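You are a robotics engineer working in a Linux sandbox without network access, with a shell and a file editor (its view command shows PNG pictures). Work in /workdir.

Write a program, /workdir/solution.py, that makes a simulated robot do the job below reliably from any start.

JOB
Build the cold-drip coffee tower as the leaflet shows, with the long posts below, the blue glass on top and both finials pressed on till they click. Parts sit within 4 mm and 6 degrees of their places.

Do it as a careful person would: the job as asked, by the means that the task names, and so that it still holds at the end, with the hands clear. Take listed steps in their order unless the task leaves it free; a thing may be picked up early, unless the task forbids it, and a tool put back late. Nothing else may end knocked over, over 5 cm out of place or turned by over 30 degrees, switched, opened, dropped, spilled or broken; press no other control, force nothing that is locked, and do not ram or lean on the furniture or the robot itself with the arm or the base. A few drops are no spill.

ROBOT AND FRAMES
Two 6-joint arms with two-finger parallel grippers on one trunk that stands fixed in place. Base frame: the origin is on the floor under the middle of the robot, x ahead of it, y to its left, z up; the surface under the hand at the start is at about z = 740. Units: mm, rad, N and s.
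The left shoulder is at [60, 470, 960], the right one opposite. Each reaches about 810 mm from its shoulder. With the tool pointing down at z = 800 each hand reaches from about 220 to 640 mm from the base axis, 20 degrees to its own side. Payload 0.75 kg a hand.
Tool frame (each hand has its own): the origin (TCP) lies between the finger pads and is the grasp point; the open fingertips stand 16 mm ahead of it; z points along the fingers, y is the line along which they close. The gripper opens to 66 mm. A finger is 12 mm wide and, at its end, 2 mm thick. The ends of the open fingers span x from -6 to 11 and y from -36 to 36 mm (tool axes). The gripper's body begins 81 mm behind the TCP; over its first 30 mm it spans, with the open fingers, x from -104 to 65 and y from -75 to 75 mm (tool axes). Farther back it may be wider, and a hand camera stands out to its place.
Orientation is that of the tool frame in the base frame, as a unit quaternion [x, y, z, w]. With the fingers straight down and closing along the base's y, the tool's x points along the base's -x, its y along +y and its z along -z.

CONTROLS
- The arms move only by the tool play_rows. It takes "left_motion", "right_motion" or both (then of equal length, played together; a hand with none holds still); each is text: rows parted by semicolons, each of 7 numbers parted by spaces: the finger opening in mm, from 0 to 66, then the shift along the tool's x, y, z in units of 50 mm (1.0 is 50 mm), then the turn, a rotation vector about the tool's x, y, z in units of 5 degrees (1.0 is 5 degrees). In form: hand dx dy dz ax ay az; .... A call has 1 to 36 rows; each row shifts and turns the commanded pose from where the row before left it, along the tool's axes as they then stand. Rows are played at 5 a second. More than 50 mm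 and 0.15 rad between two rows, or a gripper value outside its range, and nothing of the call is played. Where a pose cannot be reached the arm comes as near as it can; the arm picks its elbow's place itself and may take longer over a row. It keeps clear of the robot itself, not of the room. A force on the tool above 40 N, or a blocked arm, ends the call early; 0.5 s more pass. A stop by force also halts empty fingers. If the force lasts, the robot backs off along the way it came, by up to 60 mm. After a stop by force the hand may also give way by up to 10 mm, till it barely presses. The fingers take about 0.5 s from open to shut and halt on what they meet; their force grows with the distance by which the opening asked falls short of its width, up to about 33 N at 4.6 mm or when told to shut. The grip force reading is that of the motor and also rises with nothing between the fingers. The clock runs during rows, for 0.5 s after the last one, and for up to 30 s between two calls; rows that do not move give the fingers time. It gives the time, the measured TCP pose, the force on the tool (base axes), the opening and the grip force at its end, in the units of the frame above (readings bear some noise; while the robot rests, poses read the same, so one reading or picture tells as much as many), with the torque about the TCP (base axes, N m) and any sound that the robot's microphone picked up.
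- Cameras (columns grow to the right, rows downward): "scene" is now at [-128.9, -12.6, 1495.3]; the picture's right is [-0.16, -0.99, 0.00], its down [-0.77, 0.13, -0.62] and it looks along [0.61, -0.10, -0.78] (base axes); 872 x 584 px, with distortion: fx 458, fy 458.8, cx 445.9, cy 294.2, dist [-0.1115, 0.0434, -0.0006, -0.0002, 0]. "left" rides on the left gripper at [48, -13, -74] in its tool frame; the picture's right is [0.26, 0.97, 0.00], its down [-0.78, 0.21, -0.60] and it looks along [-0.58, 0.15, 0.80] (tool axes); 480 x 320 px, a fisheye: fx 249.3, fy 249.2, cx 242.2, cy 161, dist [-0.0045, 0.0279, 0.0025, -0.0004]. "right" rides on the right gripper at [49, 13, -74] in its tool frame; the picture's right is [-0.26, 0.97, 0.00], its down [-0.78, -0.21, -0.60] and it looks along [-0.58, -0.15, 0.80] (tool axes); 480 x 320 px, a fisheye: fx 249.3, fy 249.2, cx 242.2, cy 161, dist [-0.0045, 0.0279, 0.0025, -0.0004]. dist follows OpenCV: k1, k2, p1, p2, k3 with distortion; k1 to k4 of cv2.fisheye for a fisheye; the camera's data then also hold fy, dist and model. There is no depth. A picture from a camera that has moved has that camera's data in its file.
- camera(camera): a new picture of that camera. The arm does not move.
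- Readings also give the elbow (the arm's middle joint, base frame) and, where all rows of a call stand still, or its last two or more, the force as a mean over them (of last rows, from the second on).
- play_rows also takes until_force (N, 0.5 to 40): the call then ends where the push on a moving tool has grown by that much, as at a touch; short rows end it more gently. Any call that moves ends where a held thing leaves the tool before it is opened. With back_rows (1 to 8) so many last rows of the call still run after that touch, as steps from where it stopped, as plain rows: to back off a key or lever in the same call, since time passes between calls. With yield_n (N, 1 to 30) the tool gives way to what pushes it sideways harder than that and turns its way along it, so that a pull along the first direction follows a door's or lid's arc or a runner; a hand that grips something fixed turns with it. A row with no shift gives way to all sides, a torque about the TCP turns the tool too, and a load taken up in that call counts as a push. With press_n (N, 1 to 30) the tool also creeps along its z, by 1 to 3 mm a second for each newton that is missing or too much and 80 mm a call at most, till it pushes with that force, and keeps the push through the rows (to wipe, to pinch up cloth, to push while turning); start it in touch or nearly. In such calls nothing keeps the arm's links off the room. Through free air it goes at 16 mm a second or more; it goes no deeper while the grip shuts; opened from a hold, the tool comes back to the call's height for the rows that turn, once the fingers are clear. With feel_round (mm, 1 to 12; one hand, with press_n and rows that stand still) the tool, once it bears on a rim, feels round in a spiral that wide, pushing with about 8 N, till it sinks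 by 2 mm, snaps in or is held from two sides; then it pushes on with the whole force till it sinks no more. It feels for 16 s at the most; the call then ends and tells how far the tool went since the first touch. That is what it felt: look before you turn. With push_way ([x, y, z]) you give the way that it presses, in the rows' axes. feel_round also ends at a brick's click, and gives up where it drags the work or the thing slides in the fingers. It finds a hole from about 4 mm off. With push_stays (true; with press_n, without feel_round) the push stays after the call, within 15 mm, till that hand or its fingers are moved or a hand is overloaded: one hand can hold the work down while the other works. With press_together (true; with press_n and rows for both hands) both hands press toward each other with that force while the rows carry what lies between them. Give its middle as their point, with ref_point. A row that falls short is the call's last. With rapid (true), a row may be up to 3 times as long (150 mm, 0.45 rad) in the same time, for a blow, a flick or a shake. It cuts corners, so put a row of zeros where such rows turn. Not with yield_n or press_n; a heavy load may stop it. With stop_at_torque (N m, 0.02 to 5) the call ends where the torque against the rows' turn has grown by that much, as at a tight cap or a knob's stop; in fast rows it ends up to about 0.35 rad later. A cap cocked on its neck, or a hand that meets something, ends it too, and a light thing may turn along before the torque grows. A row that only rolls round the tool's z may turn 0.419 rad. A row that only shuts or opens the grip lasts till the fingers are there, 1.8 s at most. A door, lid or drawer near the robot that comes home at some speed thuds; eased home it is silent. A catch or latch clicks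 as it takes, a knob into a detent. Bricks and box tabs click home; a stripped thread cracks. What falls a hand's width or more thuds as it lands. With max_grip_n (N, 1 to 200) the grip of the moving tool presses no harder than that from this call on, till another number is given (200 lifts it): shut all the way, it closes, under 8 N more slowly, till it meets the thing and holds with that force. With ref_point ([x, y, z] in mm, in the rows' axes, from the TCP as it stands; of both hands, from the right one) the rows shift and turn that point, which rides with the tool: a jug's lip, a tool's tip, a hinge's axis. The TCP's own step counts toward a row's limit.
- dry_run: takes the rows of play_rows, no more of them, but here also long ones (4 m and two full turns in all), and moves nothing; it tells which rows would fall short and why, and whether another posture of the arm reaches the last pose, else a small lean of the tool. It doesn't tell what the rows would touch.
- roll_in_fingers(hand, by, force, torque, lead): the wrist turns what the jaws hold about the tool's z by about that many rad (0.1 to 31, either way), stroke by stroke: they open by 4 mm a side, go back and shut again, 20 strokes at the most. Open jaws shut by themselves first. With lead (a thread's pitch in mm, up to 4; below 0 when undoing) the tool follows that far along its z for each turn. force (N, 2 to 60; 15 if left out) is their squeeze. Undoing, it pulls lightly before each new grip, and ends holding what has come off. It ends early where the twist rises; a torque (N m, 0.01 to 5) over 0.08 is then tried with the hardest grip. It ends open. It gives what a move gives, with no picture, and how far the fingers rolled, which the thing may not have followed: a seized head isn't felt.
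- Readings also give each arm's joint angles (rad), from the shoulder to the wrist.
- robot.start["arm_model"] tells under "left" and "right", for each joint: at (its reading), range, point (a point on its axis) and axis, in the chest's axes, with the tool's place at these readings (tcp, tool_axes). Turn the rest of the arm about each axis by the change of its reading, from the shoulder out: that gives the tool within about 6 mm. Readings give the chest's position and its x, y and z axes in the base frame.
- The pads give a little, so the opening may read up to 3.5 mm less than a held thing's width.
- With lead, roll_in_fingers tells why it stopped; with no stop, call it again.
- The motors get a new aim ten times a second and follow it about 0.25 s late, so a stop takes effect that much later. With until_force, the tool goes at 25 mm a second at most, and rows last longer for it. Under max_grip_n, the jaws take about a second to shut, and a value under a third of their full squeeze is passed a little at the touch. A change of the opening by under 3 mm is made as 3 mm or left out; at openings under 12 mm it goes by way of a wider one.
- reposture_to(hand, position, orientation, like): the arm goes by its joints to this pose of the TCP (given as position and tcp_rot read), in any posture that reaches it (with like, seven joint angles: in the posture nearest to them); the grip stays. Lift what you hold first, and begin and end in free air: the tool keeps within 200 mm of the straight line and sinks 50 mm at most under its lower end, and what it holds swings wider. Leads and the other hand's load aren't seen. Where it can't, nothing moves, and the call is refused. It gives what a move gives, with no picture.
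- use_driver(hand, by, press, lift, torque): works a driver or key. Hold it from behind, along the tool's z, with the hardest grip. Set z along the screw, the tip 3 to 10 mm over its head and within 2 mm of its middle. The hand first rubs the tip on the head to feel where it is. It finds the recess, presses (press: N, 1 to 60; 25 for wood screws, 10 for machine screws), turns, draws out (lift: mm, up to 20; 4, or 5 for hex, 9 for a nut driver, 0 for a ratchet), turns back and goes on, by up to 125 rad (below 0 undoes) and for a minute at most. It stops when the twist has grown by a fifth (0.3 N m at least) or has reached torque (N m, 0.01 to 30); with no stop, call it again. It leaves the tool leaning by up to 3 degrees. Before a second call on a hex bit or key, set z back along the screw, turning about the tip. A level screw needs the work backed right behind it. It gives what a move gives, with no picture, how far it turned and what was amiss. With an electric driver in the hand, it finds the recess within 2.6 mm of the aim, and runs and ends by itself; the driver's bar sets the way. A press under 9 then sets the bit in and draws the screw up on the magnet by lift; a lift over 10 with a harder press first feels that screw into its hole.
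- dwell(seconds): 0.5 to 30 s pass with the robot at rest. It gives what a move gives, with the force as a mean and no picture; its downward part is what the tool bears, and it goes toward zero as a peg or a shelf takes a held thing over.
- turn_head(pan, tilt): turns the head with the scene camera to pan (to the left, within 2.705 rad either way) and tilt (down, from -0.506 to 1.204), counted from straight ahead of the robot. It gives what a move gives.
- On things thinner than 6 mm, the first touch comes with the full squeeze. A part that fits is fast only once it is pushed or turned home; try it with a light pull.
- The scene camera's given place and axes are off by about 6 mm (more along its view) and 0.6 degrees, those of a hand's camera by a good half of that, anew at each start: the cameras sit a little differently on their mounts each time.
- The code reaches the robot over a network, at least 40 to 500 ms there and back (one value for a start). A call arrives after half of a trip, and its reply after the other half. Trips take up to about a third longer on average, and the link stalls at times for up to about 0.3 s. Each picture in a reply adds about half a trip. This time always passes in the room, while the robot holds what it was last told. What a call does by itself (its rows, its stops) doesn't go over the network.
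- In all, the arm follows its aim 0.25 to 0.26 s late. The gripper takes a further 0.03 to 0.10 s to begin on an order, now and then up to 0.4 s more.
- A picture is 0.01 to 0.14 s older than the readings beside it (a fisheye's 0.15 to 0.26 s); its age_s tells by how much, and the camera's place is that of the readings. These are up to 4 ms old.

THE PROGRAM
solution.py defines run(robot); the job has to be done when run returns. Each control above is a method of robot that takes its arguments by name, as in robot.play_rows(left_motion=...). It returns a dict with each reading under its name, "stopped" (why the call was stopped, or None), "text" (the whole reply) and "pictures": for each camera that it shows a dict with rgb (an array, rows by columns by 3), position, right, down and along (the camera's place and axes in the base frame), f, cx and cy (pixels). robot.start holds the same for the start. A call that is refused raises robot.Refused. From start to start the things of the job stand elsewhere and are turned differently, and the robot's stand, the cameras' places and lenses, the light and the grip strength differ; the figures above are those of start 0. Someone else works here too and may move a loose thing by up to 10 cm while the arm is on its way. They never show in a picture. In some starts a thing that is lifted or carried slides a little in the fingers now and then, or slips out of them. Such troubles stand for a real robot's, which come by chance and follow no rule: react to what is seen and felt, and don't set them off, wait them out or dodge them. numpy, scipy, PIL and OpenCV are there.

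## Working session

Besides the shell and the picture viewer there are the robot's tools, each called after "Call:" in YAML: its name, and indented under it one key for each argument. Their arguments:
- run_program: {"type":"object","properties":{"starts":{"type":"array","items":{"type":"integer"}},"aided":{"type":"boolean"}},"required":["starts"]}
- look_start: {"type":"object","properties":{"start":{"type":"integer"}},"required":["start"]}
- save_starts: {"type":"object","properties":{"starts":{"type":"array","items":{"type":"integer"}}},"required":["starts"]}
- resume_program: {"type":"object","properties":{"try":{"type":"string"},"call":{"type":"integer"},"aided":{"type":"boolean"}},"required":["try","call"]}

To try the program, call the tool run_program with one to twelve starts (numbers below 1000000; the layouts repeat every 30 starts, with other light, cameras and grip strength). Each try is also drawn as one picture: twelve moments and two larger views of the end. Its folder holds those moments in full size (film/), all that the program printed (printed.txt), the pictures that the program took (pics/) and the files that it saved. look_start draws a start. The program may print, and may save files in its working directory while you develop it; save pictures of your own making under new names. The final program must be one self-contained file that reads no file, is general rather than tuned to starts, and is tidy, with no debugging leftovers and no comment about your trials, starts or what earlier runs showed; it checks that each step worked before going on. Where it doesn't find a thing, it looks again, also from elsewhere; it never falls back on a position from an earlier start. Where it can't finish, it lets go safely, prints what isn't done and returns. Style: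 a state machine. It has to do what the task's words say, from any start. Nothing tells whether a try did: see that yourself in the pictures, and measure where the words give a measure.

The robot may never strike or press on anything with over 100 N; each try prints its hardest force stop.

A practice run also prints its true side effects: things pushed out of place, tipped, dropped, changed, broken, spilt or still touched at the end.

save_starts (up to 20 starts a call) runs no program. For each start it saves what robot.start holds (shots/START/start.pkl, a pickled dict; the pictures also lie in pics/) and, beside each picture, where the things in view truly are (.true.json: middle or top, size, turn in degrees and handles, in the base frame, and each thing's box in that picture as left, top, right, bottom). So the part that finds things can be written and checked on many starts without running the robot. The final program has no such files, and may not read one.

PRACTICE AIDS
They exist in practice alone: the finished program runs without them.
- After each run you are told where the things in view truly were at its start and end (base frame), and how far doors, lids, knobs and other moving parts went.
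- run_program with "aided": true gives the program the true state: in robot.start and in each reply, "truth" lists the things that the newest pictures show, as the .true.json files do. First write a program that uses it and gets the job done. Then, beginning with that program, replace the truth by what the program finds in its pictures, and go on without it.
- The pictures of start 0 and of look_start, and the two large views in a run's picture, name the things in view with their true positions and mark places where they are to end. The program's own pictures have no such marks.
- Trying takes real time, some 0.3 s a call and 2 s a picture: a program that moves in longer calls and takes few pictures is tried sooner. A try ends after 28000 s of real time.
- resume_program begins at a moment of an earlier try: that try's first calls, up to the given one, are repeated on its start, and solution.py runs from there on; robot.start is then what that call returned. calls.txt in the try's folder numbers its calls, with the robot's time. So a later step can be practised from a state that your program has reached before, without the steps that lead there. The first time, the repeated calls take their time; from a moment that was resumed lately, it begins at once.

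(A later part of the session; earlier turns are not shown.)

```bash
cd /workdir; cat src/60_job.py
```

```text
# ---------------------------------------------------------------- the tower

Step = namedtuple("Step", "kind height entry")      # entry: how far above its seat the part may first touch
LOWER = PLATE + LONG                                # undersides of the bridges, above the table
UPPER = LOWER + BRIDGE + SHORT
STEPS = [Step("carafe", PLATE, 7),
         *[Step("long post", PLATE, PIN)] * 2,
         Step("bridge", LOWER, LONG_TENON),
         Step("amber glass", LOWER + BRIDGE - FOOT, FOOT),
         Step("filter", LOWER + BRIDGE - FOOT + 3, 56),
         *[Step("short post", LOWER + BRIDGE, LONG_TENON - BRIDGE)] * 2,
         Step("bridge", UPPER, SHORT_TENON),
         *[Step("finial", UPPER + BRIDGE, SHORT_TENON - BRIDGE)] * 2,
         Step("blue glass", UPPER + BRIDGE - FOOT, FOOT),
         Step("lid", UPPER + BRIDGE - FOOT + 72.1, 8)]
PAIRED = ("long post", "short post", "finial")


class Tower:
    """The parts that stand on the base, in the leaflet's order, and the seat of the next one."""

    def __init__(self, base):
        self.base, self.built, self.clicked = base, [], set()

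    @property
    def step(self):
        return STEPS[len(self.built)]

    @property
    def kind(self):
        return self.step.kind

    def open_sides(self):
        if self.kind not in PAIRED:
            return [0]
        return [side for side in (-1, 1) if not any(part.kind == self.kind and part.local.p[0] * side > 0
                                                    for part in self.built)]

    def place(self, side):
        """The next part's place by the leaflet, in the base's frame."""
        return Pose((side * SPAN, 0, self.step.height))

    def seats(self, part, side):
        """Whether the part sits in the next place."""
        return (part.kind == self.kind and part.carrier is self.base and not part.doubted and part.local.lean < 5 * DEGREE
                and np.hypot(*offset_of(part, part.local, self.place(side))) < 3.5)

    def fast(self, part):
        return part.kind != "finial" or part in self.clicked

    def admit(self, part):
        """Counts a part as built if it is home in an open place."""
        home = self.fast(part) and any(self.seats(part, side) for side in self.open_sides())
        self.built += [part] * home
        return home

    def outlook(self, kind, loose):
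        """How things will stand when the last part of a kind has its turn, with its seat and entry."""
        kinds = [step.kind for step in STEPS]
        last = max(number for number, other in enumerate(kinds) if other == kind)
        poses = [self.base.pose * Pose((SPAN * (other in PAIRED) * (-1) ** number, 0, height))
                 for number, (other, height, _) in enumerate(STEPS)]
        added = [poses[number].out(SHAPES[kinds[number]].skin) for number in range(len(self.built), last)]
        gone = [part for part in loose if part.kind in STYLES and part.kind not in kinds[last:]]
        return Outlook(gone, np.vstack(added + [np.zeros((0, 3))])), poses[last], STEPS[last].entry

    def seat(self, side):
        """The next part's pose that suits the parts below it, as they stand."""
        seat = self.place(side)
        posts = sorted([part for part in self.built if "post" in part.kind and part.kind != self.kind][-2:],
                       key=lambda part: part.local.p[0])
        tips = [part.local.out(part.shape.high * UP) for part in posts]
        if self.kind == "bridge":
            seat.p[:2], span = (tips[0] + tips[1])[:2] / 2, tips[1] - tips[0]
            seat.R = about_z(np.arctan2(span[1], span[0]))
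        elif self.kind in ("short post", "finial"):
            seat.p[:2] = tips[side > 0][:2]
        elif tips:
            seat.p[:2] = [part for part in self.built if part.kind not in PAIRED][-1].local.p[:2]
        return self.base.pose * seat


def offset_of(part, pose, seat):
    """How far a part at this pose lies beside the seat (a bridge at its worse hole), and how far above it."""
    if part.kind != "bridge":
        return length((pose.p - seat.p)[:2]), pose.p[2] - seat.p[2]
    holes = np.array([[-SPAN, 0, 0], [SPAN, 0, 0]])
    misses = pose.out(holes) - seat.out(holes * np.sign(pose.R[:, 0] @ seat.R[:, 0]))
    return np.linalg.norm(misses[:, :2], axis=1).max(), misses[:, 2].max()


# ---------------------------------------------------------------- the job

IN_HAND = np.array([1.5, 0.4, 1.5, 0.015, 0.05, 0.015])      # how a part may settle in the fingers
SEATED = np.array([0.8, 0.8, 1.5, 0.012, 0.012, 0.006])      # how a part may settle on its seat
SLID = np.array([6, 0.5, 6, 0.04, 0.2, 0.04])                # how it may slide in them
CLICK = "snap"                                                # what the microphone makes of a finial going home
STRADDLE = 8.5                                                # the opening at which both fingers bear on a finial's top
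SETBACKS = 14                                                 # troubles and stops with one part before giving up

Visit = namedtuple("Visit", "part spot sight")


class Job:
    """The state machine: each state is a method that does its work and returns the next state."""

    def __init__(self, robot):
        self.robot = robot
        self.world = World(robot.start)
        self.planner = Planner(self.world)
        self.tower = Tower(self.world.base)
        self.servos = {arm: Servo(robot, self.world, arm) for arm in self.world.arms}
        self.part = self.arm = self.hold = self.stop = self.spin = self.side = None
        self.setbacks, self.tries, self.retried = 0, 0, False
        self.shares = {}             # what each camera's last close look has found
        self.searched = []           # the visits paid in search of missing parts

    def run(self):
        state = self.survey
        while state:
            try:
                state = state()
            except (Trouble, self.robot.Refused) as trouble:
                print("trouble:", trouble)
                self.setbacks += 1
                state = self.give_up if self.setbacks > SETBACKS else self.recover

    # ------------------------------------------------------------ states

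    def survey(self):
        """Finds the parts with the head's camera, then lets each hand find its own true place among them."""
        world = self.world
        self.robot.turn_head(pan=-0.1, tilt=0.88)
        for arm in world.arms:
            self.park(arm)
        view = self.snap(world.head)
        for part in world.missing:
            world.find(part, view, world.head, 0, fallen=False)
        world.fit(view, world.head)
        world.map_table(view)
        for part in world.parts:
            if part.known and not part.carrier and world.beyond.query(part.pose.p)[0] < 10:
                part.forget()
        for arm in world.arms:
            self.calibrate(arm)
            self.park(arm)
        return self.take_stock

    def take_stock(self):
        """Checks that the loose parts are where they were."""
        if len(self.tower.built) == len(STEPS):
            return self.finish
        if self.setbacks > SETBACKS:
            return self.give_up
        if any(map(self.tower.admit, self.loose())):
            return self.take_stock
        self.scan(self.world.head)
        if self.world.missing:
            return self.comb
        self.searched = []
        return self.regain if self.arm and self.arm.held else self.look_ahead

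    def comb(self):
        """Looks for a missing part with a hand's camera: where it seems to be, where it was, then all round."""
        world, part = self.world, self.world.missing[0]
        done = [visit for visit in self.searched if visit.part is part]
        grid = table_grid((240, 430, 620), np.arange(-500, 500, 180)).reshape(-1, 3)
        spots = [(spot, 1) for spot in (part.trace, *sorted(grid, key=lambda spot: length(spot - part.trace)))]
        for spot, limit in ([(part.middle, 3)] if part.known else []) + spots:
            sights = [visit.sight for visit in done if length(visit.spot - spot) < 45]
            if len(sights) < limit and len(done) < len(spots) + 8:
                break
        else:
            self.searched, self.setbacks = [], self.setbacks + SETBACKS // 2
            raise Trouble(f"cannot find the {part.kind}")
        points = spot + min(part.shape.reach, 40) * np.array([(0.5, 0, 0), (-0.5, 0, 0), (0, 0.5, 0), (0, -0.5, 0)])
        aim = points, 200 if limit > 1 else 250, len(sights) * 15 * DEGREE, sights[-1] if sights else None
        arm = min((arm for arm in world.arms if not arm.held), key=lambda arm: min(
            (cost for cost, _ in self.planner.viewpoints(self.planner.room(arm, None), *aim)), default=99))
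        if self.view_from(arm, *aim):
            self.scan(arm.camera)
        self.searched.append(Visit(part, spot, spot - arm.camera.pose.p))
        if not part.known and len(done) < 2:
            for arm in world.arms:
                self.park(arm)
        return self.take_stock

    def look_ahead(self):
        """Moves aside a part that the growing tower would bar from the hands."""
        planner, tower, loose = self.planner, self.tower, self.loose()
        for part in loose:
            if part.kind in STYLES and part.carrier is not tower.base and length((part.pose.p - tower.base.pose.p)[:2]) < 260:
                outlook, seat, entry = tower.outlook(part.kind, loose)
                later = min(planner.takings(part, outlook).values(), default=99)
                takings, plan = planner.takings(part) if later > RELAY else {}, None
                if min(takings.values(), default=99) < later - RELAY:
                    plan = planner.shunt(part, takings, planner.settings(part, seat, entry, outlook), outlook)
                elif later == 99:
                    plan = planner.unblock(part, loose)
                if plan:
                    return self.begin(plan)
        return self.choose

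    def choose(self):
        """Picks the part, arm and hold for the next step; of two seats the harder one comes first."""
        planner, tower, options = self.planner, self.tower, []
        parts = [part for part in self.loose() if part.kind == tower.kind]
        takings = {part: planner.takings(part) for part in [part for part in parts if part.carrier is tower.base] or parts}
        for side in tower.open_sides():
            settings = planner.settings(next(iter(takings)), tower.seat(side), tower.step.entry)
            plans = [plan for part in takings if (plan := planner.transfer(part, takings[part], settings))]
            if plans:
                options.append((min(settings.values()), min(plans, key=lambda plan: plan.cost), side))
        if options:
            return self.begin(*max(options, key=lambda option: option[0])[1:])
        for part in takings:
            if plan := planner.unblock(part, self.loose()):
                return self.begin(plan)
        raise Trouble(f"no way to bring the {tower.kind} to its seat")

    def begin(self, plan, side=None):
        _, self.part, self.arm, self.hold, self.stop = plan
        self.side, self.spin, self.tries, self.retried = side, None, 0, False
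        return self.approach

    def approach(self):
        """Brings the open fingers round the part, looking at it on the way."""
        part, arm, hold, servo = self.part, self.arm, self.hold, self.servos[self.arm]
        stance = self.planner.taking(self.planner.room(arm, part), part, hold)
        self.travel(arm, stance.postures[1], hold.opening, stance.postures)
        for back in (25, 0):
            believed = part.pose
            if self.find_near(part, arm.camera, leeway(part)) < AGREES:
                part.doubt()
            if part.doubted or (np.abs(believed.twist_to(part.pose)) > anyhow(12, 0.25)).any():
                raise Trouble(f"the {part.kind} is not where it was")
            target = hold.beside(part.pose * stance.spin * hold.tool, back)
            servo.line(target, stride=14)
        if length(target.p - arm.pose.p) > 1.5:
            servo.line(target, stride=5)
        return self.grasp

    def grasp(self):
        """Shuts the fingers, lifts the part straight up and sees how it lies in them."""
        part, arm, servo = self.part, self.arm, self.servos[self.arm]
        servo.fingers(0)
        if not self.holding():
            part.doubt()
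            raise Trouble(f"the fingers missed the {part.kind}")
        if part.carrier:
            part.carrier.loosen(on_table(1, 0.01))
        rise = lift_of(part)
        part.put(centred(arm.pose.inverse() * part.pose, arm.pad, part.kind), IN_HAND, arm)
        arm.held, servo.heard = part, ""
        servo.lag.load(STYLES[part.kind].mass)
        servo.line(arm.pose.shifted(rise * UP), stride=9)
        self.watch(arm)
        return self.carry

    def carry(self):
        """Brings the part above its seat, with the other hand's camera watching from the side."""
        part, arm, observer = self.part, self.arm, self.world.other(self.arm)
        stance = self.stance()
        if not stance:
            raise Trouble(f"the {part.kind} cannot be set down as it is held")
        self.spin = stance.spin
        posted = not self.stop and self.post(observer, stance.postures)
        posted &= not self.travel(arm, stance.postures[1], 0, stance.postures)
        part.loosen(IN_HAND)
        if not self.stop and not posted:
            self.post(observer, stance.postures)
        return self.set_down if self.stop else self.align

    def set_down(self):
        """Stands the part on the table."""
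        for height in (6, -1):
            self.watch(self.arm)
            self.servos[self.arm].line(self.tool_at(height), stride=7, learn=height > 0)
        self.let_go(Pose(self.stop.p + (self.part.pose.p - self.stop.p) * (1, 1, 0), (self.stop * self.spin).R),
                    on_table(2, 0.02), None)
        if self.stop.lean > TOPPLED:
            self.part.doubt()
        self.setbacks += 1
        return self.take_stock

    def align(self):
        """Lowers the part to just above the first touch, until it is true to its seat."""
        servo, hover = self.servos[self.arm], self.entry() + 7
        self.watch(*self.world.arms)
        self.check_base()
        for way in [[hover]] + 3 * [[hover + 14, hover]]:
            servo.line(*map(self.tool_at, way), stride=6, still=2)
            self.watch(*self.world.arms)
            if self.offset()[0] < STYLES[self.part.kind].play:
                break
        return self.insert

    def insert(self):
        """Tries the part a little way into its seat, and if it goes, all the way."""
        stages = [(self.entry() - 8, self.entry() - 3)] * (self.entry() > 10)
        for height, enough in stages + [(-2.0, 3.0)]:
            if not self.sink(height, enough) and not self.sink(height - 5, enough):
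                return self.withdraw
        return self.press if self.part.kind == "finial" else self.release

    def withdraw(self):
< truncated lines 308-319 >
...se, (12, 19, 25, 31, 36))
        return self.release

    def release(self):
        self.let_go(self.tower.place(self.side) * self.spin, SEATED, self.world.base)
        self.tries = 0
        return self.inspect if self.tower.fast(self.part) else self.tamp

    def tamp(self):
        """Presses a finial that has not clicked with the ends of both fingers, each time a little elsewhere."""
        part, arm, servo = self.part, self.arm, self.servos[self.arm]
        if self.find_near(part, arm.camera, ASTRAY) < AGREES or not self.tower.seats(part, self.side):
            return self.inspect
        axes, servo.grip = arm.pose.R, STRADDLE
        nail = NAIL + (1.2 * ((self.tries + 1) % 3 - 1), arm.pad[1], 0)
        for rise in (12, 0):
            touch = Pose(part.pose.out(part.shape.high * UP) - axes @ nail, axes)
            servo.line(touch.shifted(rise * UP), stride=3 + 0.6 * rise, learn=rise > 0, still=2)
            for watcher in self.world.arms * (rise > 0):
                self.look(watcher.camera)
        self.bear_down(touch, (10, 18, 25, 31, 37, 43))
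        self.let_go(part.local, SEATED, self.world.base)
        self.tries += 1
        return self.inspect if self.tower.fast(part) or self.tries == 6 else self.tamp

    def inspect(self):
        """Checks with the hands' cameras that the part is home."""
        part, shares = self.part, []
        for arm in (self.arm, self.world.other(self.arm)):
            shares.append(self.find_near(part, arm.camera, ASTRAY))
            if shares[-1] > 0.7 and self.tower.seats(part, self.side):
                break
        if max(shares) < AGREES:
            part.doubt()
        if not self.tower.admit(part):
            raise Trouble(f"the {part.kind} is not home")
        self.setbacks = 0
        return self.take_stock

    def recover(self):
        """Works out what has become of the part in hand, and brings the hand clear to go on from there."""
        part, arm = self.part, self.arm
        if not arm:
            return self.take_stock if all(arm.calibrated for arm in self.world.arms) else self.survey
        servo = self.servos[arm]
        if arm.held and self.holding():
            beside, above = self.offset() if self.spin else (99, 0)
            if beside < 30 and above < self.entry() + HOVER - 5:
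                servo.line(arm.pose.shifted((self.entry() + HOVER - above) * UP), stride=6, learn=False)
            self.jostle()
            self.find_near(part, arm.camera, SLID)
            return self.take_stock
        if arm.held:
            part.forget()
            arm.held = None
            servo.lag.load(0)
        servo.fingers(max(self.hold.opening, arm.opening))
        self.arm = None
        if part.doubted or Room(self.world, arm).clearance(arm.q, arm.opening) < 15:
            servo.line(self.hold.beside(arm.pose, 40), stride=10)
            self.scan(arm.camera)
        return self.take_stock

    def regain(self):
        """Tries again with the part that is still held; if that has failed before, by way of the table."""
        if self.stop or self.retried or not self.stance():
            self.stop = self.planner.way_down(self.part, self.arm, self.hold) or self.stop
        self.retried = True
        return self.carry

    def finish(self):
        for arm in self.world.arms:
            self.park(arm)
        print("the tower is built")

    def give_up(self):
        """Sets down what is held, clears the hands away and tells what is left undone."""
        for attempt in (self.put_away, *(partial(self.park, arm) for arm in self.world.arms)):
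            try:
                attempt()
            except (Trouble, self.robot.Refused) as trouble:
                print("trouble:", trouble)
        print("not done:", ", ".join(step.kind for step in STEPS[len(self.tower.built):]) or "parking the arms")

    def put_away(self):
        if self.arm and self.arm.held and self.holding():
            self.stop = self.planner.way_down(self.part, self.arm, self.hold)
            if self.stop:
                self.carry()
                self.set_down()

    # ------------------------------------------------------------ looking

    def snap(self, camera):
        return self.world.open_view(camera, self.robot.camera(camera=camera.name)["pictures"][camera.name])

    def look(self, camera):
        view = self.snap(camera)
        return view, self.world.fit(view, camera)

    def calibrate(self, arm):
        """Lets a hand's camera see the parts from several places, which tells where the arm's joints truly stand."""
        near, agreed = np.array([260, -200.0 * arm.side, TABLE]), 0
        centre = self.world.base.pose.p if self.world.base.known else self.world.base.trace
        for target, distance, pitch in 2 * ((near + (170, 0, 0), 330, 0), (near, 240, 0), (centre, 220, 40)):
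            if agreed < 3 and self.view_from(arm, target[None], distance, pitch * DEGREE):
                shares = [share for body, share in self.look(arm.camera)[1].items() if body.slot]
                agreed += np.median(shares or [0]) > SURE
        if agreed < 2:
            raise Trouble(f"the {arm.name} hand's camera does not see the parts where the head's does")
        arm.calibrated = True

    def scan(self, camera):
        """Searches a picture for the loose parts that are missing, or that it does not show well where they should be."""
        world = self.world
        view, shares = self.look(camera)
        for part in self.loose():
            if part.carrier not in world.arms and (part in world.missing or shares.get(part, 1) < SURE):
                before = shares.get(part, 0)
                share = self.search(part, view, camera, before)
                if part.known and camera is not world.head and share > SURE and clear_in(view, part):
                    part.doubted = False
                elif part in shares and before < 0.25 and share == before and camera is not world.head:
                    part.forget()
                if share > before and len(world.group(part)) > 1:
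                    shares.update(world.fit(view, camera, world.group(part)))

    def search(self, part, view, camera, share):
        """Searches a view for a part: round its believed pose, in its seat and all over; tells the best share."""
        world, tower = self.world, self.tower
        if part.known and 0 < share < SURE:
            share = world.seek(part, view, camera, share, leeway(part))
        if part.known and not part.doubted:
            if share > SURE:
                return share
            before = part.middle
            found = world.find(part, view, camera, share, fallen=False)
            if found > share or share < 0.25:
                part.doubted, part.trace = True, np.r_[before[:2], TABLE]
            return found
        if not part.known and part.kind == tower.kind and world.base.known:
            for side in tower.open_sides():
                part.put(tower.place(side), SEATED, world.base)
                if (found := world.seek(part, view, camera, 0, ASTRAY)) > SURE:
                    return found
            part.anchor = part.carrier = None
        if part.carrier and share > SURE:
            return share
        return world.find(part, view, camera, share, fallen=True)

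    def find_near(self, part, camera, sigmas):
        """Looks at a part, and if it does not show well, round about it; tells the share of its outline found."""
        view, self.shares[camera] = self.look(camera)
        share = self.shares[camera].get(part, 0)
        if part in self.shares[camera] and share < SURE:
            share = self.world.seek(part, view, camera, share, sigmas)
        if not part.carrier and part.pose.lean > TOPPLED:
            share = self.world.find(part, view, camera, share, fallen=True)
        return share

    def check_base(self):
        """Makes sure that the hands' last pictures showed the base where it is believed to be."""
        base = self.world.base
        if not self.tower.built and max(shares.get(base, 0) for shares in self.shares.values()) < SURE:
            base.doubt()
            raise Trouble("the base is not where it was")

    def watch(self, *arms):
        """Looks at the held part, the holding hand first."""
        shares = [self.find_near(self.part, arm.camera, SLID) for arm in sorted(arms, key=lambda arm: not arm.held)]
        if not self.holding():
            raise Trouble(f"the {self.part.kind} has left the fingers")
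        if max(shares) < AGREES:
            raise Trouble(f"the {self.part.kind} is not seen in the fingers")

    def view_from(self, arm, points, distance, pitch, across=None, busy=()):
        """Takes the arm to where its camera sees the points, clear of the busy postures of the other arm."""
        other = self.world.other(arm)
        for balls in (np.vstack([other.balls(q, WIDE) for q in (other.q, *busy)]), None):
            for _, goal in self.planner.viewpoints(Room(self.world, arm, other=balls), points, distance, pitch, across)[:3]:
                if self.go(arm, goal, WIDE):
                    return True
            if busy:
                break
            self.park(other)
        return False

    def post(self, observer, busy):
        """Sets the other hand to watch the joint that is being made, across the holding hand's own view."""
        seat = self.goal().shifted(self.entry() * UP)
        points = seat.out([(x, 0, z) for z in (-5, 15) for x in ((-SPAN, SPAN) if self.part.kind == "bridge" else (0,))])
        across = seat.p - (self.arm.tool(busy[0]) * self.arm.camera.local).p
        return self.view_from(observer, points, 190 if self.part.kind == "bridge" else 150, 35 * DEGREE, across, busy)

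    # ------------------------------------------------------------ moving

    def go(self, arm, goal, opening):
        """Takes the arm to a posture if there is a free way, slowly where it is narrow."""
        room = Room(self.world, arm)
        width = arm.opening if arm.held else max(opening, arm.opening)
        way = room.route(goal, width, self.world.random)
        if way:
            self.servos[arm].grip = opening
            self.servos[arm].follow(way, lambda q: np.clip(8 + room.clearance(q, width, True), 14, 45), still=2)
        return bool(way)

    def travel(self, arm, goal, opening, busy=()):
        """Takes the arm to a posture; tells whether the other arm had to make way, for it or for the busy postures."""
        other = self.world.other(arm)
        mine, theirs = np.vstack([arm.balls(q, WIDE) for q in (goal, *busy)]), other.balls(other.q, other.opening)
        apart = np.linalg.norm(mine[:, None, :3] - theirs[:, :3], axis=2) - mine[:, 3:] - theirs[:, 3]
        if apart.min() > 22 and self.go(arm, goal, opening):
            return False
        self.park(other)
        if not self.go(arm, goal, opening):
            raise Trouble(f"no free way for the {arm.name} arm")
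        return True

    def park(self, arm):
        point = np.array([230, -520.0 * arm.side, 1020])
        goal = arm.joints(Pose(point, heading(arm.bearing(point), 0)))
        if np.abs(goal - arm.q).max() > 0.1 and not self.go(arm, goal, 0 if arm.held else WIDE):
            raise Trouble(f"no free way back for the {arm.name} arm")

    def sink(self, height, enough):
        """Lowers the held part towards a height above its seat; tells whether it has come low enough."""
        self.servos[self.arm].line(self.tool_at(height), stride=5, learn=False, still=2)
        self.jostle()
        self.watch(*self.world.arms)
        return self.offset()[1] < enough

    def bear_down(self, touch, forces):
        """Pushes down from the touch with one force after another until there is a click or the hand slides away."""
        arm, servo, drift = self.arm, self.servos[self.arm], np.zeros(3)
        try:
            for newtons in forces:
                if CLICK in servo.heard or length(touch.p - arm.pose.p) > 4.5:
                    break
                servo.push(touch.shifted(-drift), newtons)
                drift += 0.6 * (arm.pose.p - touch.p) * (1, 1, 0)
            servo.push(arm.pose, 0)
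        except Trouble as trouble:
            print("trouble:", trouble)
        self.jostle()
        if CLICK in servo.heard:
            self.tower.clicked.add(self.part)

    def let_go(self, pose, sigmas, carrier):
        """Opens the fingers and draws the hand back from the part, which is then believed at this pose."""
        arm, servo = self.arm, self.servos[self.arm]
        servo.fingers(self.hold.opening)
        arm.held = None
        servo.lag.load(0)
        self.part.put(pose, sigmas, carrier)
        servo.line(self.hold.beside(arm.pose, APPROACH), stride=14, still=2)

    # ------------------------------------------------------------ reckoning

    def loose(self):
        return [part for part in self.world.parts if part not in self.tower.built]

    def goal(self):
        return self.stop or self.tower.seat(self.side)

    def entry(self):
        return 0.0 if self.stop else self.tower.step.entry

    def stance(self):
        """How the arm would stand with the held part at its goal."""
        return self.planner.setting(self.planner.room(self.arm, self.part), self.part, self.hold, self.goal(),
                                    self.entry(), self.part.local.inverse())

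    def tool_at(self, height):
        """The tool's pose that has the held part this far above its goal."""
        return (self.goal() * self.spin * self.part.local.inverse()).shifted(height * UP)

    def offset(self):
        return offset_of(self.part, self.part.pose, self.goal())

    def holding(self):
        return -8 < self.arm.opening - self.hold.width < 4

    def jostle(self):
        """Allows for what a touch may have done to the held part and to the tower."""
        self.part.loosen(IN_HAND * 0.7)
        self.world.base.loosen(on_table(0.3, 0.002))
        for part in self.tower.built:
            part.loosen(SEATED * (0.2, 0.2, 0, 0.2, 0.2, 0.2))


def leeway(part):
    """By how much a part may be off from where it is believed to rest."""
    return on_table(6, 0.15) + ASTRAY * (part.carrier is not None or part.pose.lean > 0.03)


def clear_in(view, part):
    """Whether a view shows a part from near enough to be sure of it."""
    return view.shows(view.pixels(part.middle), 20) and length(part.middle - view.pose.p) < 300 + 2 * part.shape.reach


def centred(pose, pad, kind):
    """A part's pose in the tool frame once the fingers have drawn it square between them."""
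    axes = pose.R[:, [2, 0] if kind == "bridge" else [2]].T
    twist = np.zeros(6)
    for axis in axes:
        if abs(axis[1]) < 0.2:
            twist[3:] -= axis[1] * unit(np.cross(axis, (0, 1, 0)))
    pose = Pose(pad).nudged(twist) * Pose(-pad) * pose
    return pose if kind == "bridge" else pose.shifted((0, pad[1] - pose.p[1], 0))


def run(robot):
    Job(robot).run()
```

```bash
cd /workdir; cat src/50_plan.py
```

```text
# ---------------------------------------------------------------- planning

RELAY = 5.0          # what an extra stop on the table counts for, in units of strain
APPROACH = 55.0      # how far from a part the hand first stops to look
HOVER = 22.0         # how far above the first possible touch a carried part first stops
TOPPLED = 0.7        # the lean from which a part counts as lying
SIGHT = unit(np.array([-0.40, -0.08, 0.91]))      # where the right hand's camera sees past the open fingers


Stance = namedtuple("Stance", "cost spin postures")
Outlook = namedtuple("Outlook", "gone added")             # parts that will have left, and points that will be taken
Plan = namedtuple("Plan", "cost part arm hold stop")      # stop: a resting place on the way, or None


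class Style:
    """How a kind of part is handled.

    height and width tell where the pads take it, opening how wide they come, play how far to the side
    it may be off as it enters its seat, and lift how far it has to rise to be free of a peg or a seat.
    """

    def __init__(self, height, width, opening, play, pitch=20, slant=0, mass=0.03, lift=42):
        self.height, self.width, self.opening, self.play, self.lift = height, width, opening, play, lift
        self.pitch, self.slant, self.mass = pitch * DEGREE, slant * DEGREE, mass


STYLES = {
    "carafe": Style(38, 60, WIDE, 2.2, pitch=30, slant=50, mass=0.12),
    "long post": Style(84, 19, 36, 1.9, pitch=30),
    "short post": Style(54, 19, 36, 1.9, pitch=30),
    "bridge": Style(12.5, 28, 44, 1.8, pitch=15),
    "amber glass": Style(46, 55, WIDE, 2.2, pitch=30, slant=50, mass=0.12),
    "blue glass": Style(60, 58, WIDE, 2.2, pitch=30, slant=50, mass=0.12),
    "filter": Style(62, 13, 32, 2.5, lift=70),
    "finial": Style(18, 21, 40, 1.6),
    "lid": Style(26, 17, 36, 1.9),
}


class Hold:
    """A way to hold a part: the tool's pose in the part's frame, and how much it is to be avoided."""

    def __init__(self, style, point, yaw, pitch, width=None, cost=0.0, shy=0.0):
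        axes = heading(yaw, pitch)
        self.tool = Pose(np.asarray(point) - axes @ (PAD + shy * UP), axes)
        self.width = width or style.width
        self.opening = min(WIDE, style.opening - style.width + self.width)
        self.cost = cost + ((pitch - style.pitch) / 0.55) ** 2
        self.back = -axes.T @ heading(yaw, max(pitch, style.slant))[:, 2]

    def beside(self, tool, back=0.0, rise=0.0):
        """The tool's pose drawn back along its way of approach, and raised."""
        return tool.shifted(back * tool.R @ self.back + rise * UP)


def holds_of(kind):
    style = STYLES[kind]
    if kind != "bridge":
        return [Hold(style, (0, 0, style.height), 0, pitch) for pitch in np.r_[0:50:10, 45:86:5] * DEGREE]
    holds = []
    for pitch in np.arange(0, 46, 15) * DEGREE:
        for flip in (0, np.pi):
            holds.append(Hold(style, (50, 0, style.height), flip, pitch))
            for angle in np.array([50, 90, 130]) * DEGREE:
                point = 29.7 * np.cos(angle), 29.7 * np.sin(angle), style.height
                holds.append(Hold(style, point, angle + flip + np.pi / 2, pitch, 11.8, 1.5 + 3 * pitch))
    return holds


def fallen_holds_of(kind):
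    """Holds for a part that lies on its side or on its head; a thin one is taken with the very tips of the fingers."""
    style = STYLES[kind]
    height, width = (9.7, 59) if kind == "lid" else (style.height, style.width)
    return [Hold(style, (0, 0, height if pitch < 100 else min(height, SHAPES[kind].middle[2])), 0, pitch * DEGREE,
                 width, shy=max(0, 12.5 - width / 2)) for pitch in np.r_[40:100:5, 100:150:10]]


HOLDS = {kind: holds_of(kind) for kind in STYLES}
FALLEN_HOLDS = {kind: fallen_holds_of(kind) for kind in STYLES if kind in BALANCE}


def spins_of(kind):
    """The turns about its own axis that leave a part looking the same."""
    return [Pose(R=about_z(a)) for a in np.arange(0, 360, 180 if kind == "bridge" else 6) * DEGREE]


def lift_of(part):
    """How far a part is raised straight up when it is taken."""
    return 25.0 if part.carrier is None else STYLES[part.kind].lift


def strain(q):
    """How awkward a posture is: wrist rolled far or nearly straight, elbow nearly straight or folded, shoulder low."""
    excess = np.maximum(0, [(1.0 - q[2]) / 0.3, (q[2] - 2.7) / 0.15, (q[1] - 1.1) / 0.07,
                            (0.45 - abs(q[4])) / 0.2, (0.25 - abs(q[4])) / 0.05])
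    return (q[3] / 1.1) ** 2 + (q[5] / 1.7) ** 2 + 0.5 * (q[4] < 0) + excess @ excess


def unhandiness(pose, arm):
    """What it counts for that a part is left leaning, and with its top pointing away from the arm."""
    return 20 * pose.lean - 6 * pose.R[:2, 2] @ unit((arm.shoulder - pose.p)[:2])


def span(a, b):
    """Roughly how many millimetres the hand travels between two postures."""
    return np.linalg.norm((np.asarray(b) - a) * (600, 600, 450, 200, 220, 100), axis=-1)


def grow_way(start, goal, free, random):
    """Grows a tree of free steps from either end until they meet; gives the way without its detours, or None."""
    trees = [[(start, None)], [(goal, None)]]
    for attempt in range(700):
        target = start + random.random() * (goal - start) + random.normal(size=6) * (0.3, 0.35, 0.35, 0.3, 0.3, 0.3)
        target, tips = np.clip(target - (0, 0.25, 0, 0, 0, 0), *LIMITS), []
        for tree, steps in zip(trees[::1 - 2 * (attempt % 2)], (2, 99)):
            node = tree[span(target, [q for q, _ in tree]).argmin()]
            for _ in range(steps):
                far = span(node[0], target)
                q = node[0] + (target - node[0]) * min(1, 45 / max(far, 1))
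                if far < 1 or not free(node[0], q):
                    break
                node = q, node
                tree.append(node)
            tips.append(node)
            target = node[0]
        if span(tips[0][0], tips[1][0]) < 1:
            halves = [[], []]
            for half, node in zip(halves, tips[::1 - 2 * (attempt % 2)]):
                while node:
                    half.append(node[0])
                    node = node[1]
            rest, way = halves[0][::-1][1:] + halves[1][1:], [start]
            while rest:
                index = next((i for i in range(len(rest) - 1, 0, -1) if free(way[-1], rest[i])), 0)
                way, rest = way + [rest[index]], rest[index + 1:]
            return way
    return None


class Room:
    """The free space around one arm as things stand."""

    def __init__(self, world, arm, touched=None, other=None, outlook=None):
        """touched: a part that the fingers may touch; other: balls of the other arm, if not where it is now."""
        self.arm = arm
        outlook = outlook or Outlook([], np.zeros((0, 3)))
        skins = {part: part.pose.out(part.shape.skin) for part in world.parts
                 if part.known and part is not arm.held and part not in outlook.gone}
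        fixed = [world.backdrop, outlook.added]
        self.things = cKDTree(np.vstack(fixed + list(skins.values())))
        self.untouched = cKDTree(np.vstack(fixed + [skin for part, skin in skins.items() if part is not touched]))
        partner = world.other(arm)
        self.other = partner.balls(partner.q, partner.opening) if other is None else other
        self.floor = world.floor
        self.load = np.zeros((0, 3))
        if arm.held:
            skin = arm.held.shape.skin
            self.load = arm.held.local.out(skin[::1 + len(skin) // 60])

    def clearance(self, q, opening, loaded=False):
        """By how much the nearest piece of the arm, and of its load if asked, is farther from harm than it must be."""
        balls = self.arm.balls(q, opening)
        links, hand = len(LINK_RADII), len(LINK_RADII) + len(HAND_BALLS)
        if loaded and len(self.load):
            balls = np.vstack([balls, np.c_[self.arm.tool(q).out(self.load), np.full(len(self.load), 3)]])
        centres, radii = balls[:, :3], balls[:, 3]
        x, y, z = centres.T
        gaps = np.r_[self.things.query(centres[:hand], distance_upper_bound=130)[0] - 8,
                     self.untouched.query(centres[hand:], distance_upper_bound=100)[0] - 2]
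        ground = np.where(y > 570, TABLE + 180, np.where(y < -670, TABLE + 100, self.floor))
        gaps[3:] = np.minimum(gaps, z - ground - 6 * (np.arange(len(z)) < hand))[3:]
        gaps = np.minimum(gaps, np.hypot(np.maximum(x - DECK_FRONT, 0), np.maximum(z - DECK_TOP, 0)) - 10)
        column = np.hypot(np.hypot(x - 60, np.abs(y) - 470), np.maximum(z - 950, 0)) - 85
        gaps[links:] = np.minimum(gaps, column)[links:]
        for others, first in ((self.other, 0), (balls[:3], links)):
            apart = np.linalg.norm(centres[first:, None] - others[:, :3], axis=2) - others[:, 3]
            gaps[first:] = np.minimum(gaps[first:], apart.min(1, initial=999) - 15)
        return float((gaps - radii).min())

    def raised(self, q, rise):
        """The posture with the hand higher, and drawn in as far as the reach demands."""
        pose = self.arm.tool(q)
        inward = unit((self.arm.shoulder - pose.p) * (1, 1, 0))
        for draw in (0, 0.3, 0.6, 1):
            result = self.arm.joints(pose.shifted(rise * (UP + draw * inward)), q)
            if result is not None and result[2] > min(q[2], 0.7):
                return result
        return q

    def route(self, goal, opening, random):
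        """Postures by which to reach the goal, or None; near either end the margin may be as small as it is there."""
        start = self.arm.q
        ends = [(q, self.clearance(q, opening, True)) for q in (start, goal)]

        def free(a, b):
            for t in sorted(np.linspace(0, 1, 2 + int(span(a, b) / (8 + margin)))[1:], key=lambda t: abs(t - 0.6)):
                q = a + t * (b - a)
                if self.clearance(q, opening, True) < min(margin, *(gap - 2 + 0.15 * span(q, end) for end, gap in ends)):
                    return False
            return True

        for margin in (20, 12, 6):
            for first, last in sorted(product((0, 50, 110, 190), repeat=2), key=sum):
                way = [start, self.raised(start, first), self.raised(goal, last), goal]
                if all(free(a, b) for a, b in zip(way, way[1:])):
                    return way[1:]
            way = grow_way(start, goal, free, random)
            if way:
                return way[1:]
        return None

    def stance(self, pose, kind, hold, tool, offsets):
        """The best turn of a part about its axis for the tool to be at it, and at each (back, rise) from there.

        tool is the tool's pose in the part's frame. Returns a Stance, or None.
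        """
        options = []
        for spin in spins_of(kind):
            askew = abs((pose * spin * tool).R[2, 1])
            if askew < 0.7 and (q := self.arm.joints(pose * spin * tool)) is not None:
                options.append((strain(q) + 12 * askew ** 2, 12 * askew ** 2, spin, q))
        best = None
        for cost, extra, spin, q in sorted(options, key=lambda option: option[0]):
            if best and cost > best.cost:
                break
            postures = [q] + [self.arm.joints(hold.beside(pose * spin * tool, *offset), q) for offset in offsets]
            if any(p is None or p[4] * q[4] < 0 or abs(p[4]) < 0.08 for p in postures):
                continue
            gaps = [self.clearance(p, hold.opening) for p in postures]
            cost = extra + max(map(strain, postures)) + (max(0, 20 - min(gaps[1:])) / 14) ** 2 + 4 * max(0, -min(gaps))
            if min(gaps) > -4 and (not best or cost < best.cost):
                best = Stance(cost, spin, postures)
        return best


class Planner:
    """Chooses arms, holds, resting places and viewpoints."""

    def __init__(self, world):
        self.world = world

    def room(self, arm, part, outlook=None):
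        """The room of an arm that handles a part, supposing that the other arm makes way."""
        return Room(self.world, arm, part, np.zeros((0, 4)), outlook)

    def taking(self, room, part, hold):
        return room.stance(part.pose, part.kind, hold, hold.tool, ((APPROACH, 0), (25, 0), (0, lift_of(part))))

    def setting(self, room, part, hold, place, entry, tool=None):
        return room.stance(place, part.kind, hold, tool or hold.tool, ((0, entry + HOVER), (25, 0), (APPROACH, 0)))

    def costs(self, part, holds, stance_of, outlook):
        """For each arm and hold that has a stance its cost, the cheapest first."""
        rooms = [self.room(arm, part, outlook) for arm in self.world.arms]
        found = [((room.arm, hold), stance.cost + hold.cost / 2) for room in rooms for hold in holds[part.kind]
                 if (stance := stance_of(room, hold))]
        return dict(sorted(found, key=lambda entry: entry[1]))

    def takings(self, part, outlook=None):
        holds = FALLEN_HOLDS if part.kind in BALANCE and part.pose.lean > TOPPLED else HOLDS
        return self.costs(part, holds, lambda room, hold: self.taking(room, part, hold), outlook)

    def settings(self, part, seat, entry, outlook=None):
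        return self.costs(part, HOLDS, lambda room, hold: self.setting(room, part, hold, seat, entry), outlook)

    def transfer(self, part, takings, settings):
        """The cheapest way to bring a part to a seat, or None.

        Where no hold suits both ends, the part is first set down on the table, to be taken anew.
        """
        plans = [Plan(takings[key] + settings[key], part, *key, None) for key in takings if key in settings]
        if min((plan.cost for plan in plans), default=99) > RELAY + min(settings.values(), default=0):
            plans.append(self.shunt(part, takings, settings) or self.turn_over(part, takings))
        return min(filter(None, plans), key=lambda plan: plan.cost, default=None)

    def shunt(self, part, takings, settings, outlook=None, shun=None):
        """The best way to set a part down where it can then be taken for its seat, or None."""
        if not takings or not settings:
            return None
        plans = []
        rooms = [{arm: self.room(arm, part, when) for arm in self.world.arms} for when in (None, outlook)]
        for spot in self.resting_places(part, [next(iter(table))[0] for table in (takings, settings)], shun=shun):
            ends = []
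            for table, room in zip((takings, settings), rooms):
                options = ((table[arm, hold] + hold.cost / 2 + found.cost, arm, hold) for arm, hold in table
                           if (found := self.setting(room[arm], part, hold, spot, 0)))
                ends.append(min(islice(options, 3), key=lambda end: end[0], default=None))
            if all(ends):
                plans.append(Plan(RELAY + 0.5 * ends[0][0] + ends[1][0], part, *ends[0][1:], spot))
        return min(plans, key=lambda plan: plan.cost, default=None)

    def turn_over(self, part, takings):
        """The best way to lay a fallen part down anew, more upright or with its top towards the arm, or None."""
        plans = []
        for arm in self.world.arms * (part.pose.lean > TOPPLED):
            room, holds = self.room(arm, part), [hold for taker, hold in takings if taker is arm]
            for spot, hold in product(self.lying_places(part, arm) if holds else [], holds):
                if stance := self.setting(room, part, hold, spot, 0):
                    cost = takings[arm, hold] + stance.cost + unhandiness(spot, arm)
                    plans.append(Plan(2 * RELAY + cost, part, arm, hold, spot))
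        return min(plans, key=lambda plan: plan.cost, default=None)

    def way_down(self, part, arm, hold):
        """The best resting place for a part as it is held, or None."""
        room = self.room(arm, part)
        options = [(stance.cost + unhandiness(spot, arm), spot)
                   for spot in self.resting_places(part, [arm]) + self.lying_places(part, arm)
                   if (stance := self.setting(room, part, hold, spot, 0, part.local.inverse()))]
        return min(options, key=lambda option: option[0], default=(0, None))[1]

    def unblock(self, part, loose):
        """The best way to move aside a neighbour that keeps the hands from a part, or None."""
        plans, now = [], min(self.takings(part).values(), default=99)
        for other in loose:
            if other is not part and other.kind in STYLES and length((other.pose.p - part.pose.p)[:2]) < 200:
                later = min(self.takings(part, Outlook([other], np.zeros((0, 3)))).values(), default=99)
                takings = self.takings(other) if later < now - 2 * RELAY else {}
                plan = self.shunt(other, takings, takings, shun=part)
                if plan:
                    plans.append(plan._replace(cost=plan.cost + later))
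        return min(plans, key=lambda plan: plan.cost, default=None)

    def lying_places(self, part, arm):
        """Free places for a part on its side; the lid is let go aslant, and drops onto its plug."""
        leans = [lean for lean in leans_of(part.kind) if lean < 3] + [TOPPLED + 0.02] * (part.kind == "lid")
        return self.resting_places(part, [arm], [rest for lean in leans for rest in tilted(part.kind, lean, 12)])

    def resting_places(self, part, arms, rests=None, shun=None):
        """A few free places on the table that suit the arms, well away from a part that is to be shunned."""
        world, spots = self.world, self.world.bare_table
        others = cKDTree(np.vstack([world.backdrop] + [other.pose.out(other.shape.skin) for other in world.parts
                                                       if other.known and other is not part])[:, :2])
        table, places = cKDTree(spots), []
        rests = standing(part.kind)[::6] if rests is None else rests
        for rest in rests:
            points = spots[:, None] + rest.out(part.shape.skin[:: 1 + len(part.shape.skin) // 40]) * (1, 1, 0)
            gaps = others.query(points[..., :2])[0].min(1)
            costs = (np.maximum(0, 85 - gaps) / 25) ** 2 + 99 * ((gaps < 28) | (table.query(points)[0].max(1) > 25))
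            if shun:
                costs += 99 * (np.linalg.norm(spots - shun.pose.p, axis=1) < 200)
            costs += 2 * np.mean([((np.linalg.norm((spots - arm.shoulder)[:, :2], axis=1) - 500) / 120) ** 2
                                  for arm in arms], 0)
            for _ in range(5 if len(rests) == 1 else 2):
                best = costs.argmin()
                if costs[best] < 99:
                    places.append(rest.shifted(spots[best] - TABLE * UP))
                costs[np.linalg.norm(spots - spots[best], axis=1) < 60] = 99
        return places

    def viewpoints(self, room, points, distance, pitch, across=None, margin=20):
        """Costs and postures for the arm's camera to see the points, the best first; across is another line of sight."""
        arm, middle, options = room.arm, np.mean(points, 0), []
        for swing in np.arange(-75, 76, 15) * DEGREE:
            for lean in np.arange(-20, 61, 10) * DEGREE:
                axes = heading(arm.bearing(middle) + swing, lean)
                sight = axes @ (SIGHT * (1, arm.side, 1))
                for far in distance * np.array([1, 1.25, 1.55, 2, 2.6]):
                    q = arm.joints(Pose(middle - far * sight - axes @ arm.camera.mount.p, axes))
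                    if q is not None and abs(q[3]) < 1.45:
                        cost = 0.4 * strain(q) + ((lean - pitch) / 0.35) ** 2 + 3 * (far / distance - 1)
                        if across is not None:
                            cost += 4 * (unit(sight[:2]) @ unit(across[:2])) ** 2
                        options.append((cost, q, middle - far * sight))
        found = []
        things = [(part.shape, part.pose) for part in self.world.parts
                  if part.known and not part.doubted and part.carrier not in self.world.arms]
        for cost, q, eye in sorted(options, key=lambda option: option[0]):
            if len(found) >= 5 and cost > min(c for c, _ in found) or len(found) > 40:
                break
            if room.clearance(q, WIDE) > margin:
                far = np.linalg.norm(points - eye, axis=1)
                hidden = screened(eye, points, room.other) | (cast_all(things, eye, unit(points - eye))[0] < far - 25)
                found.append((cost + 10 * hidden.mean(), q))
        return sorted(found, key=lambda option: option[0])
```

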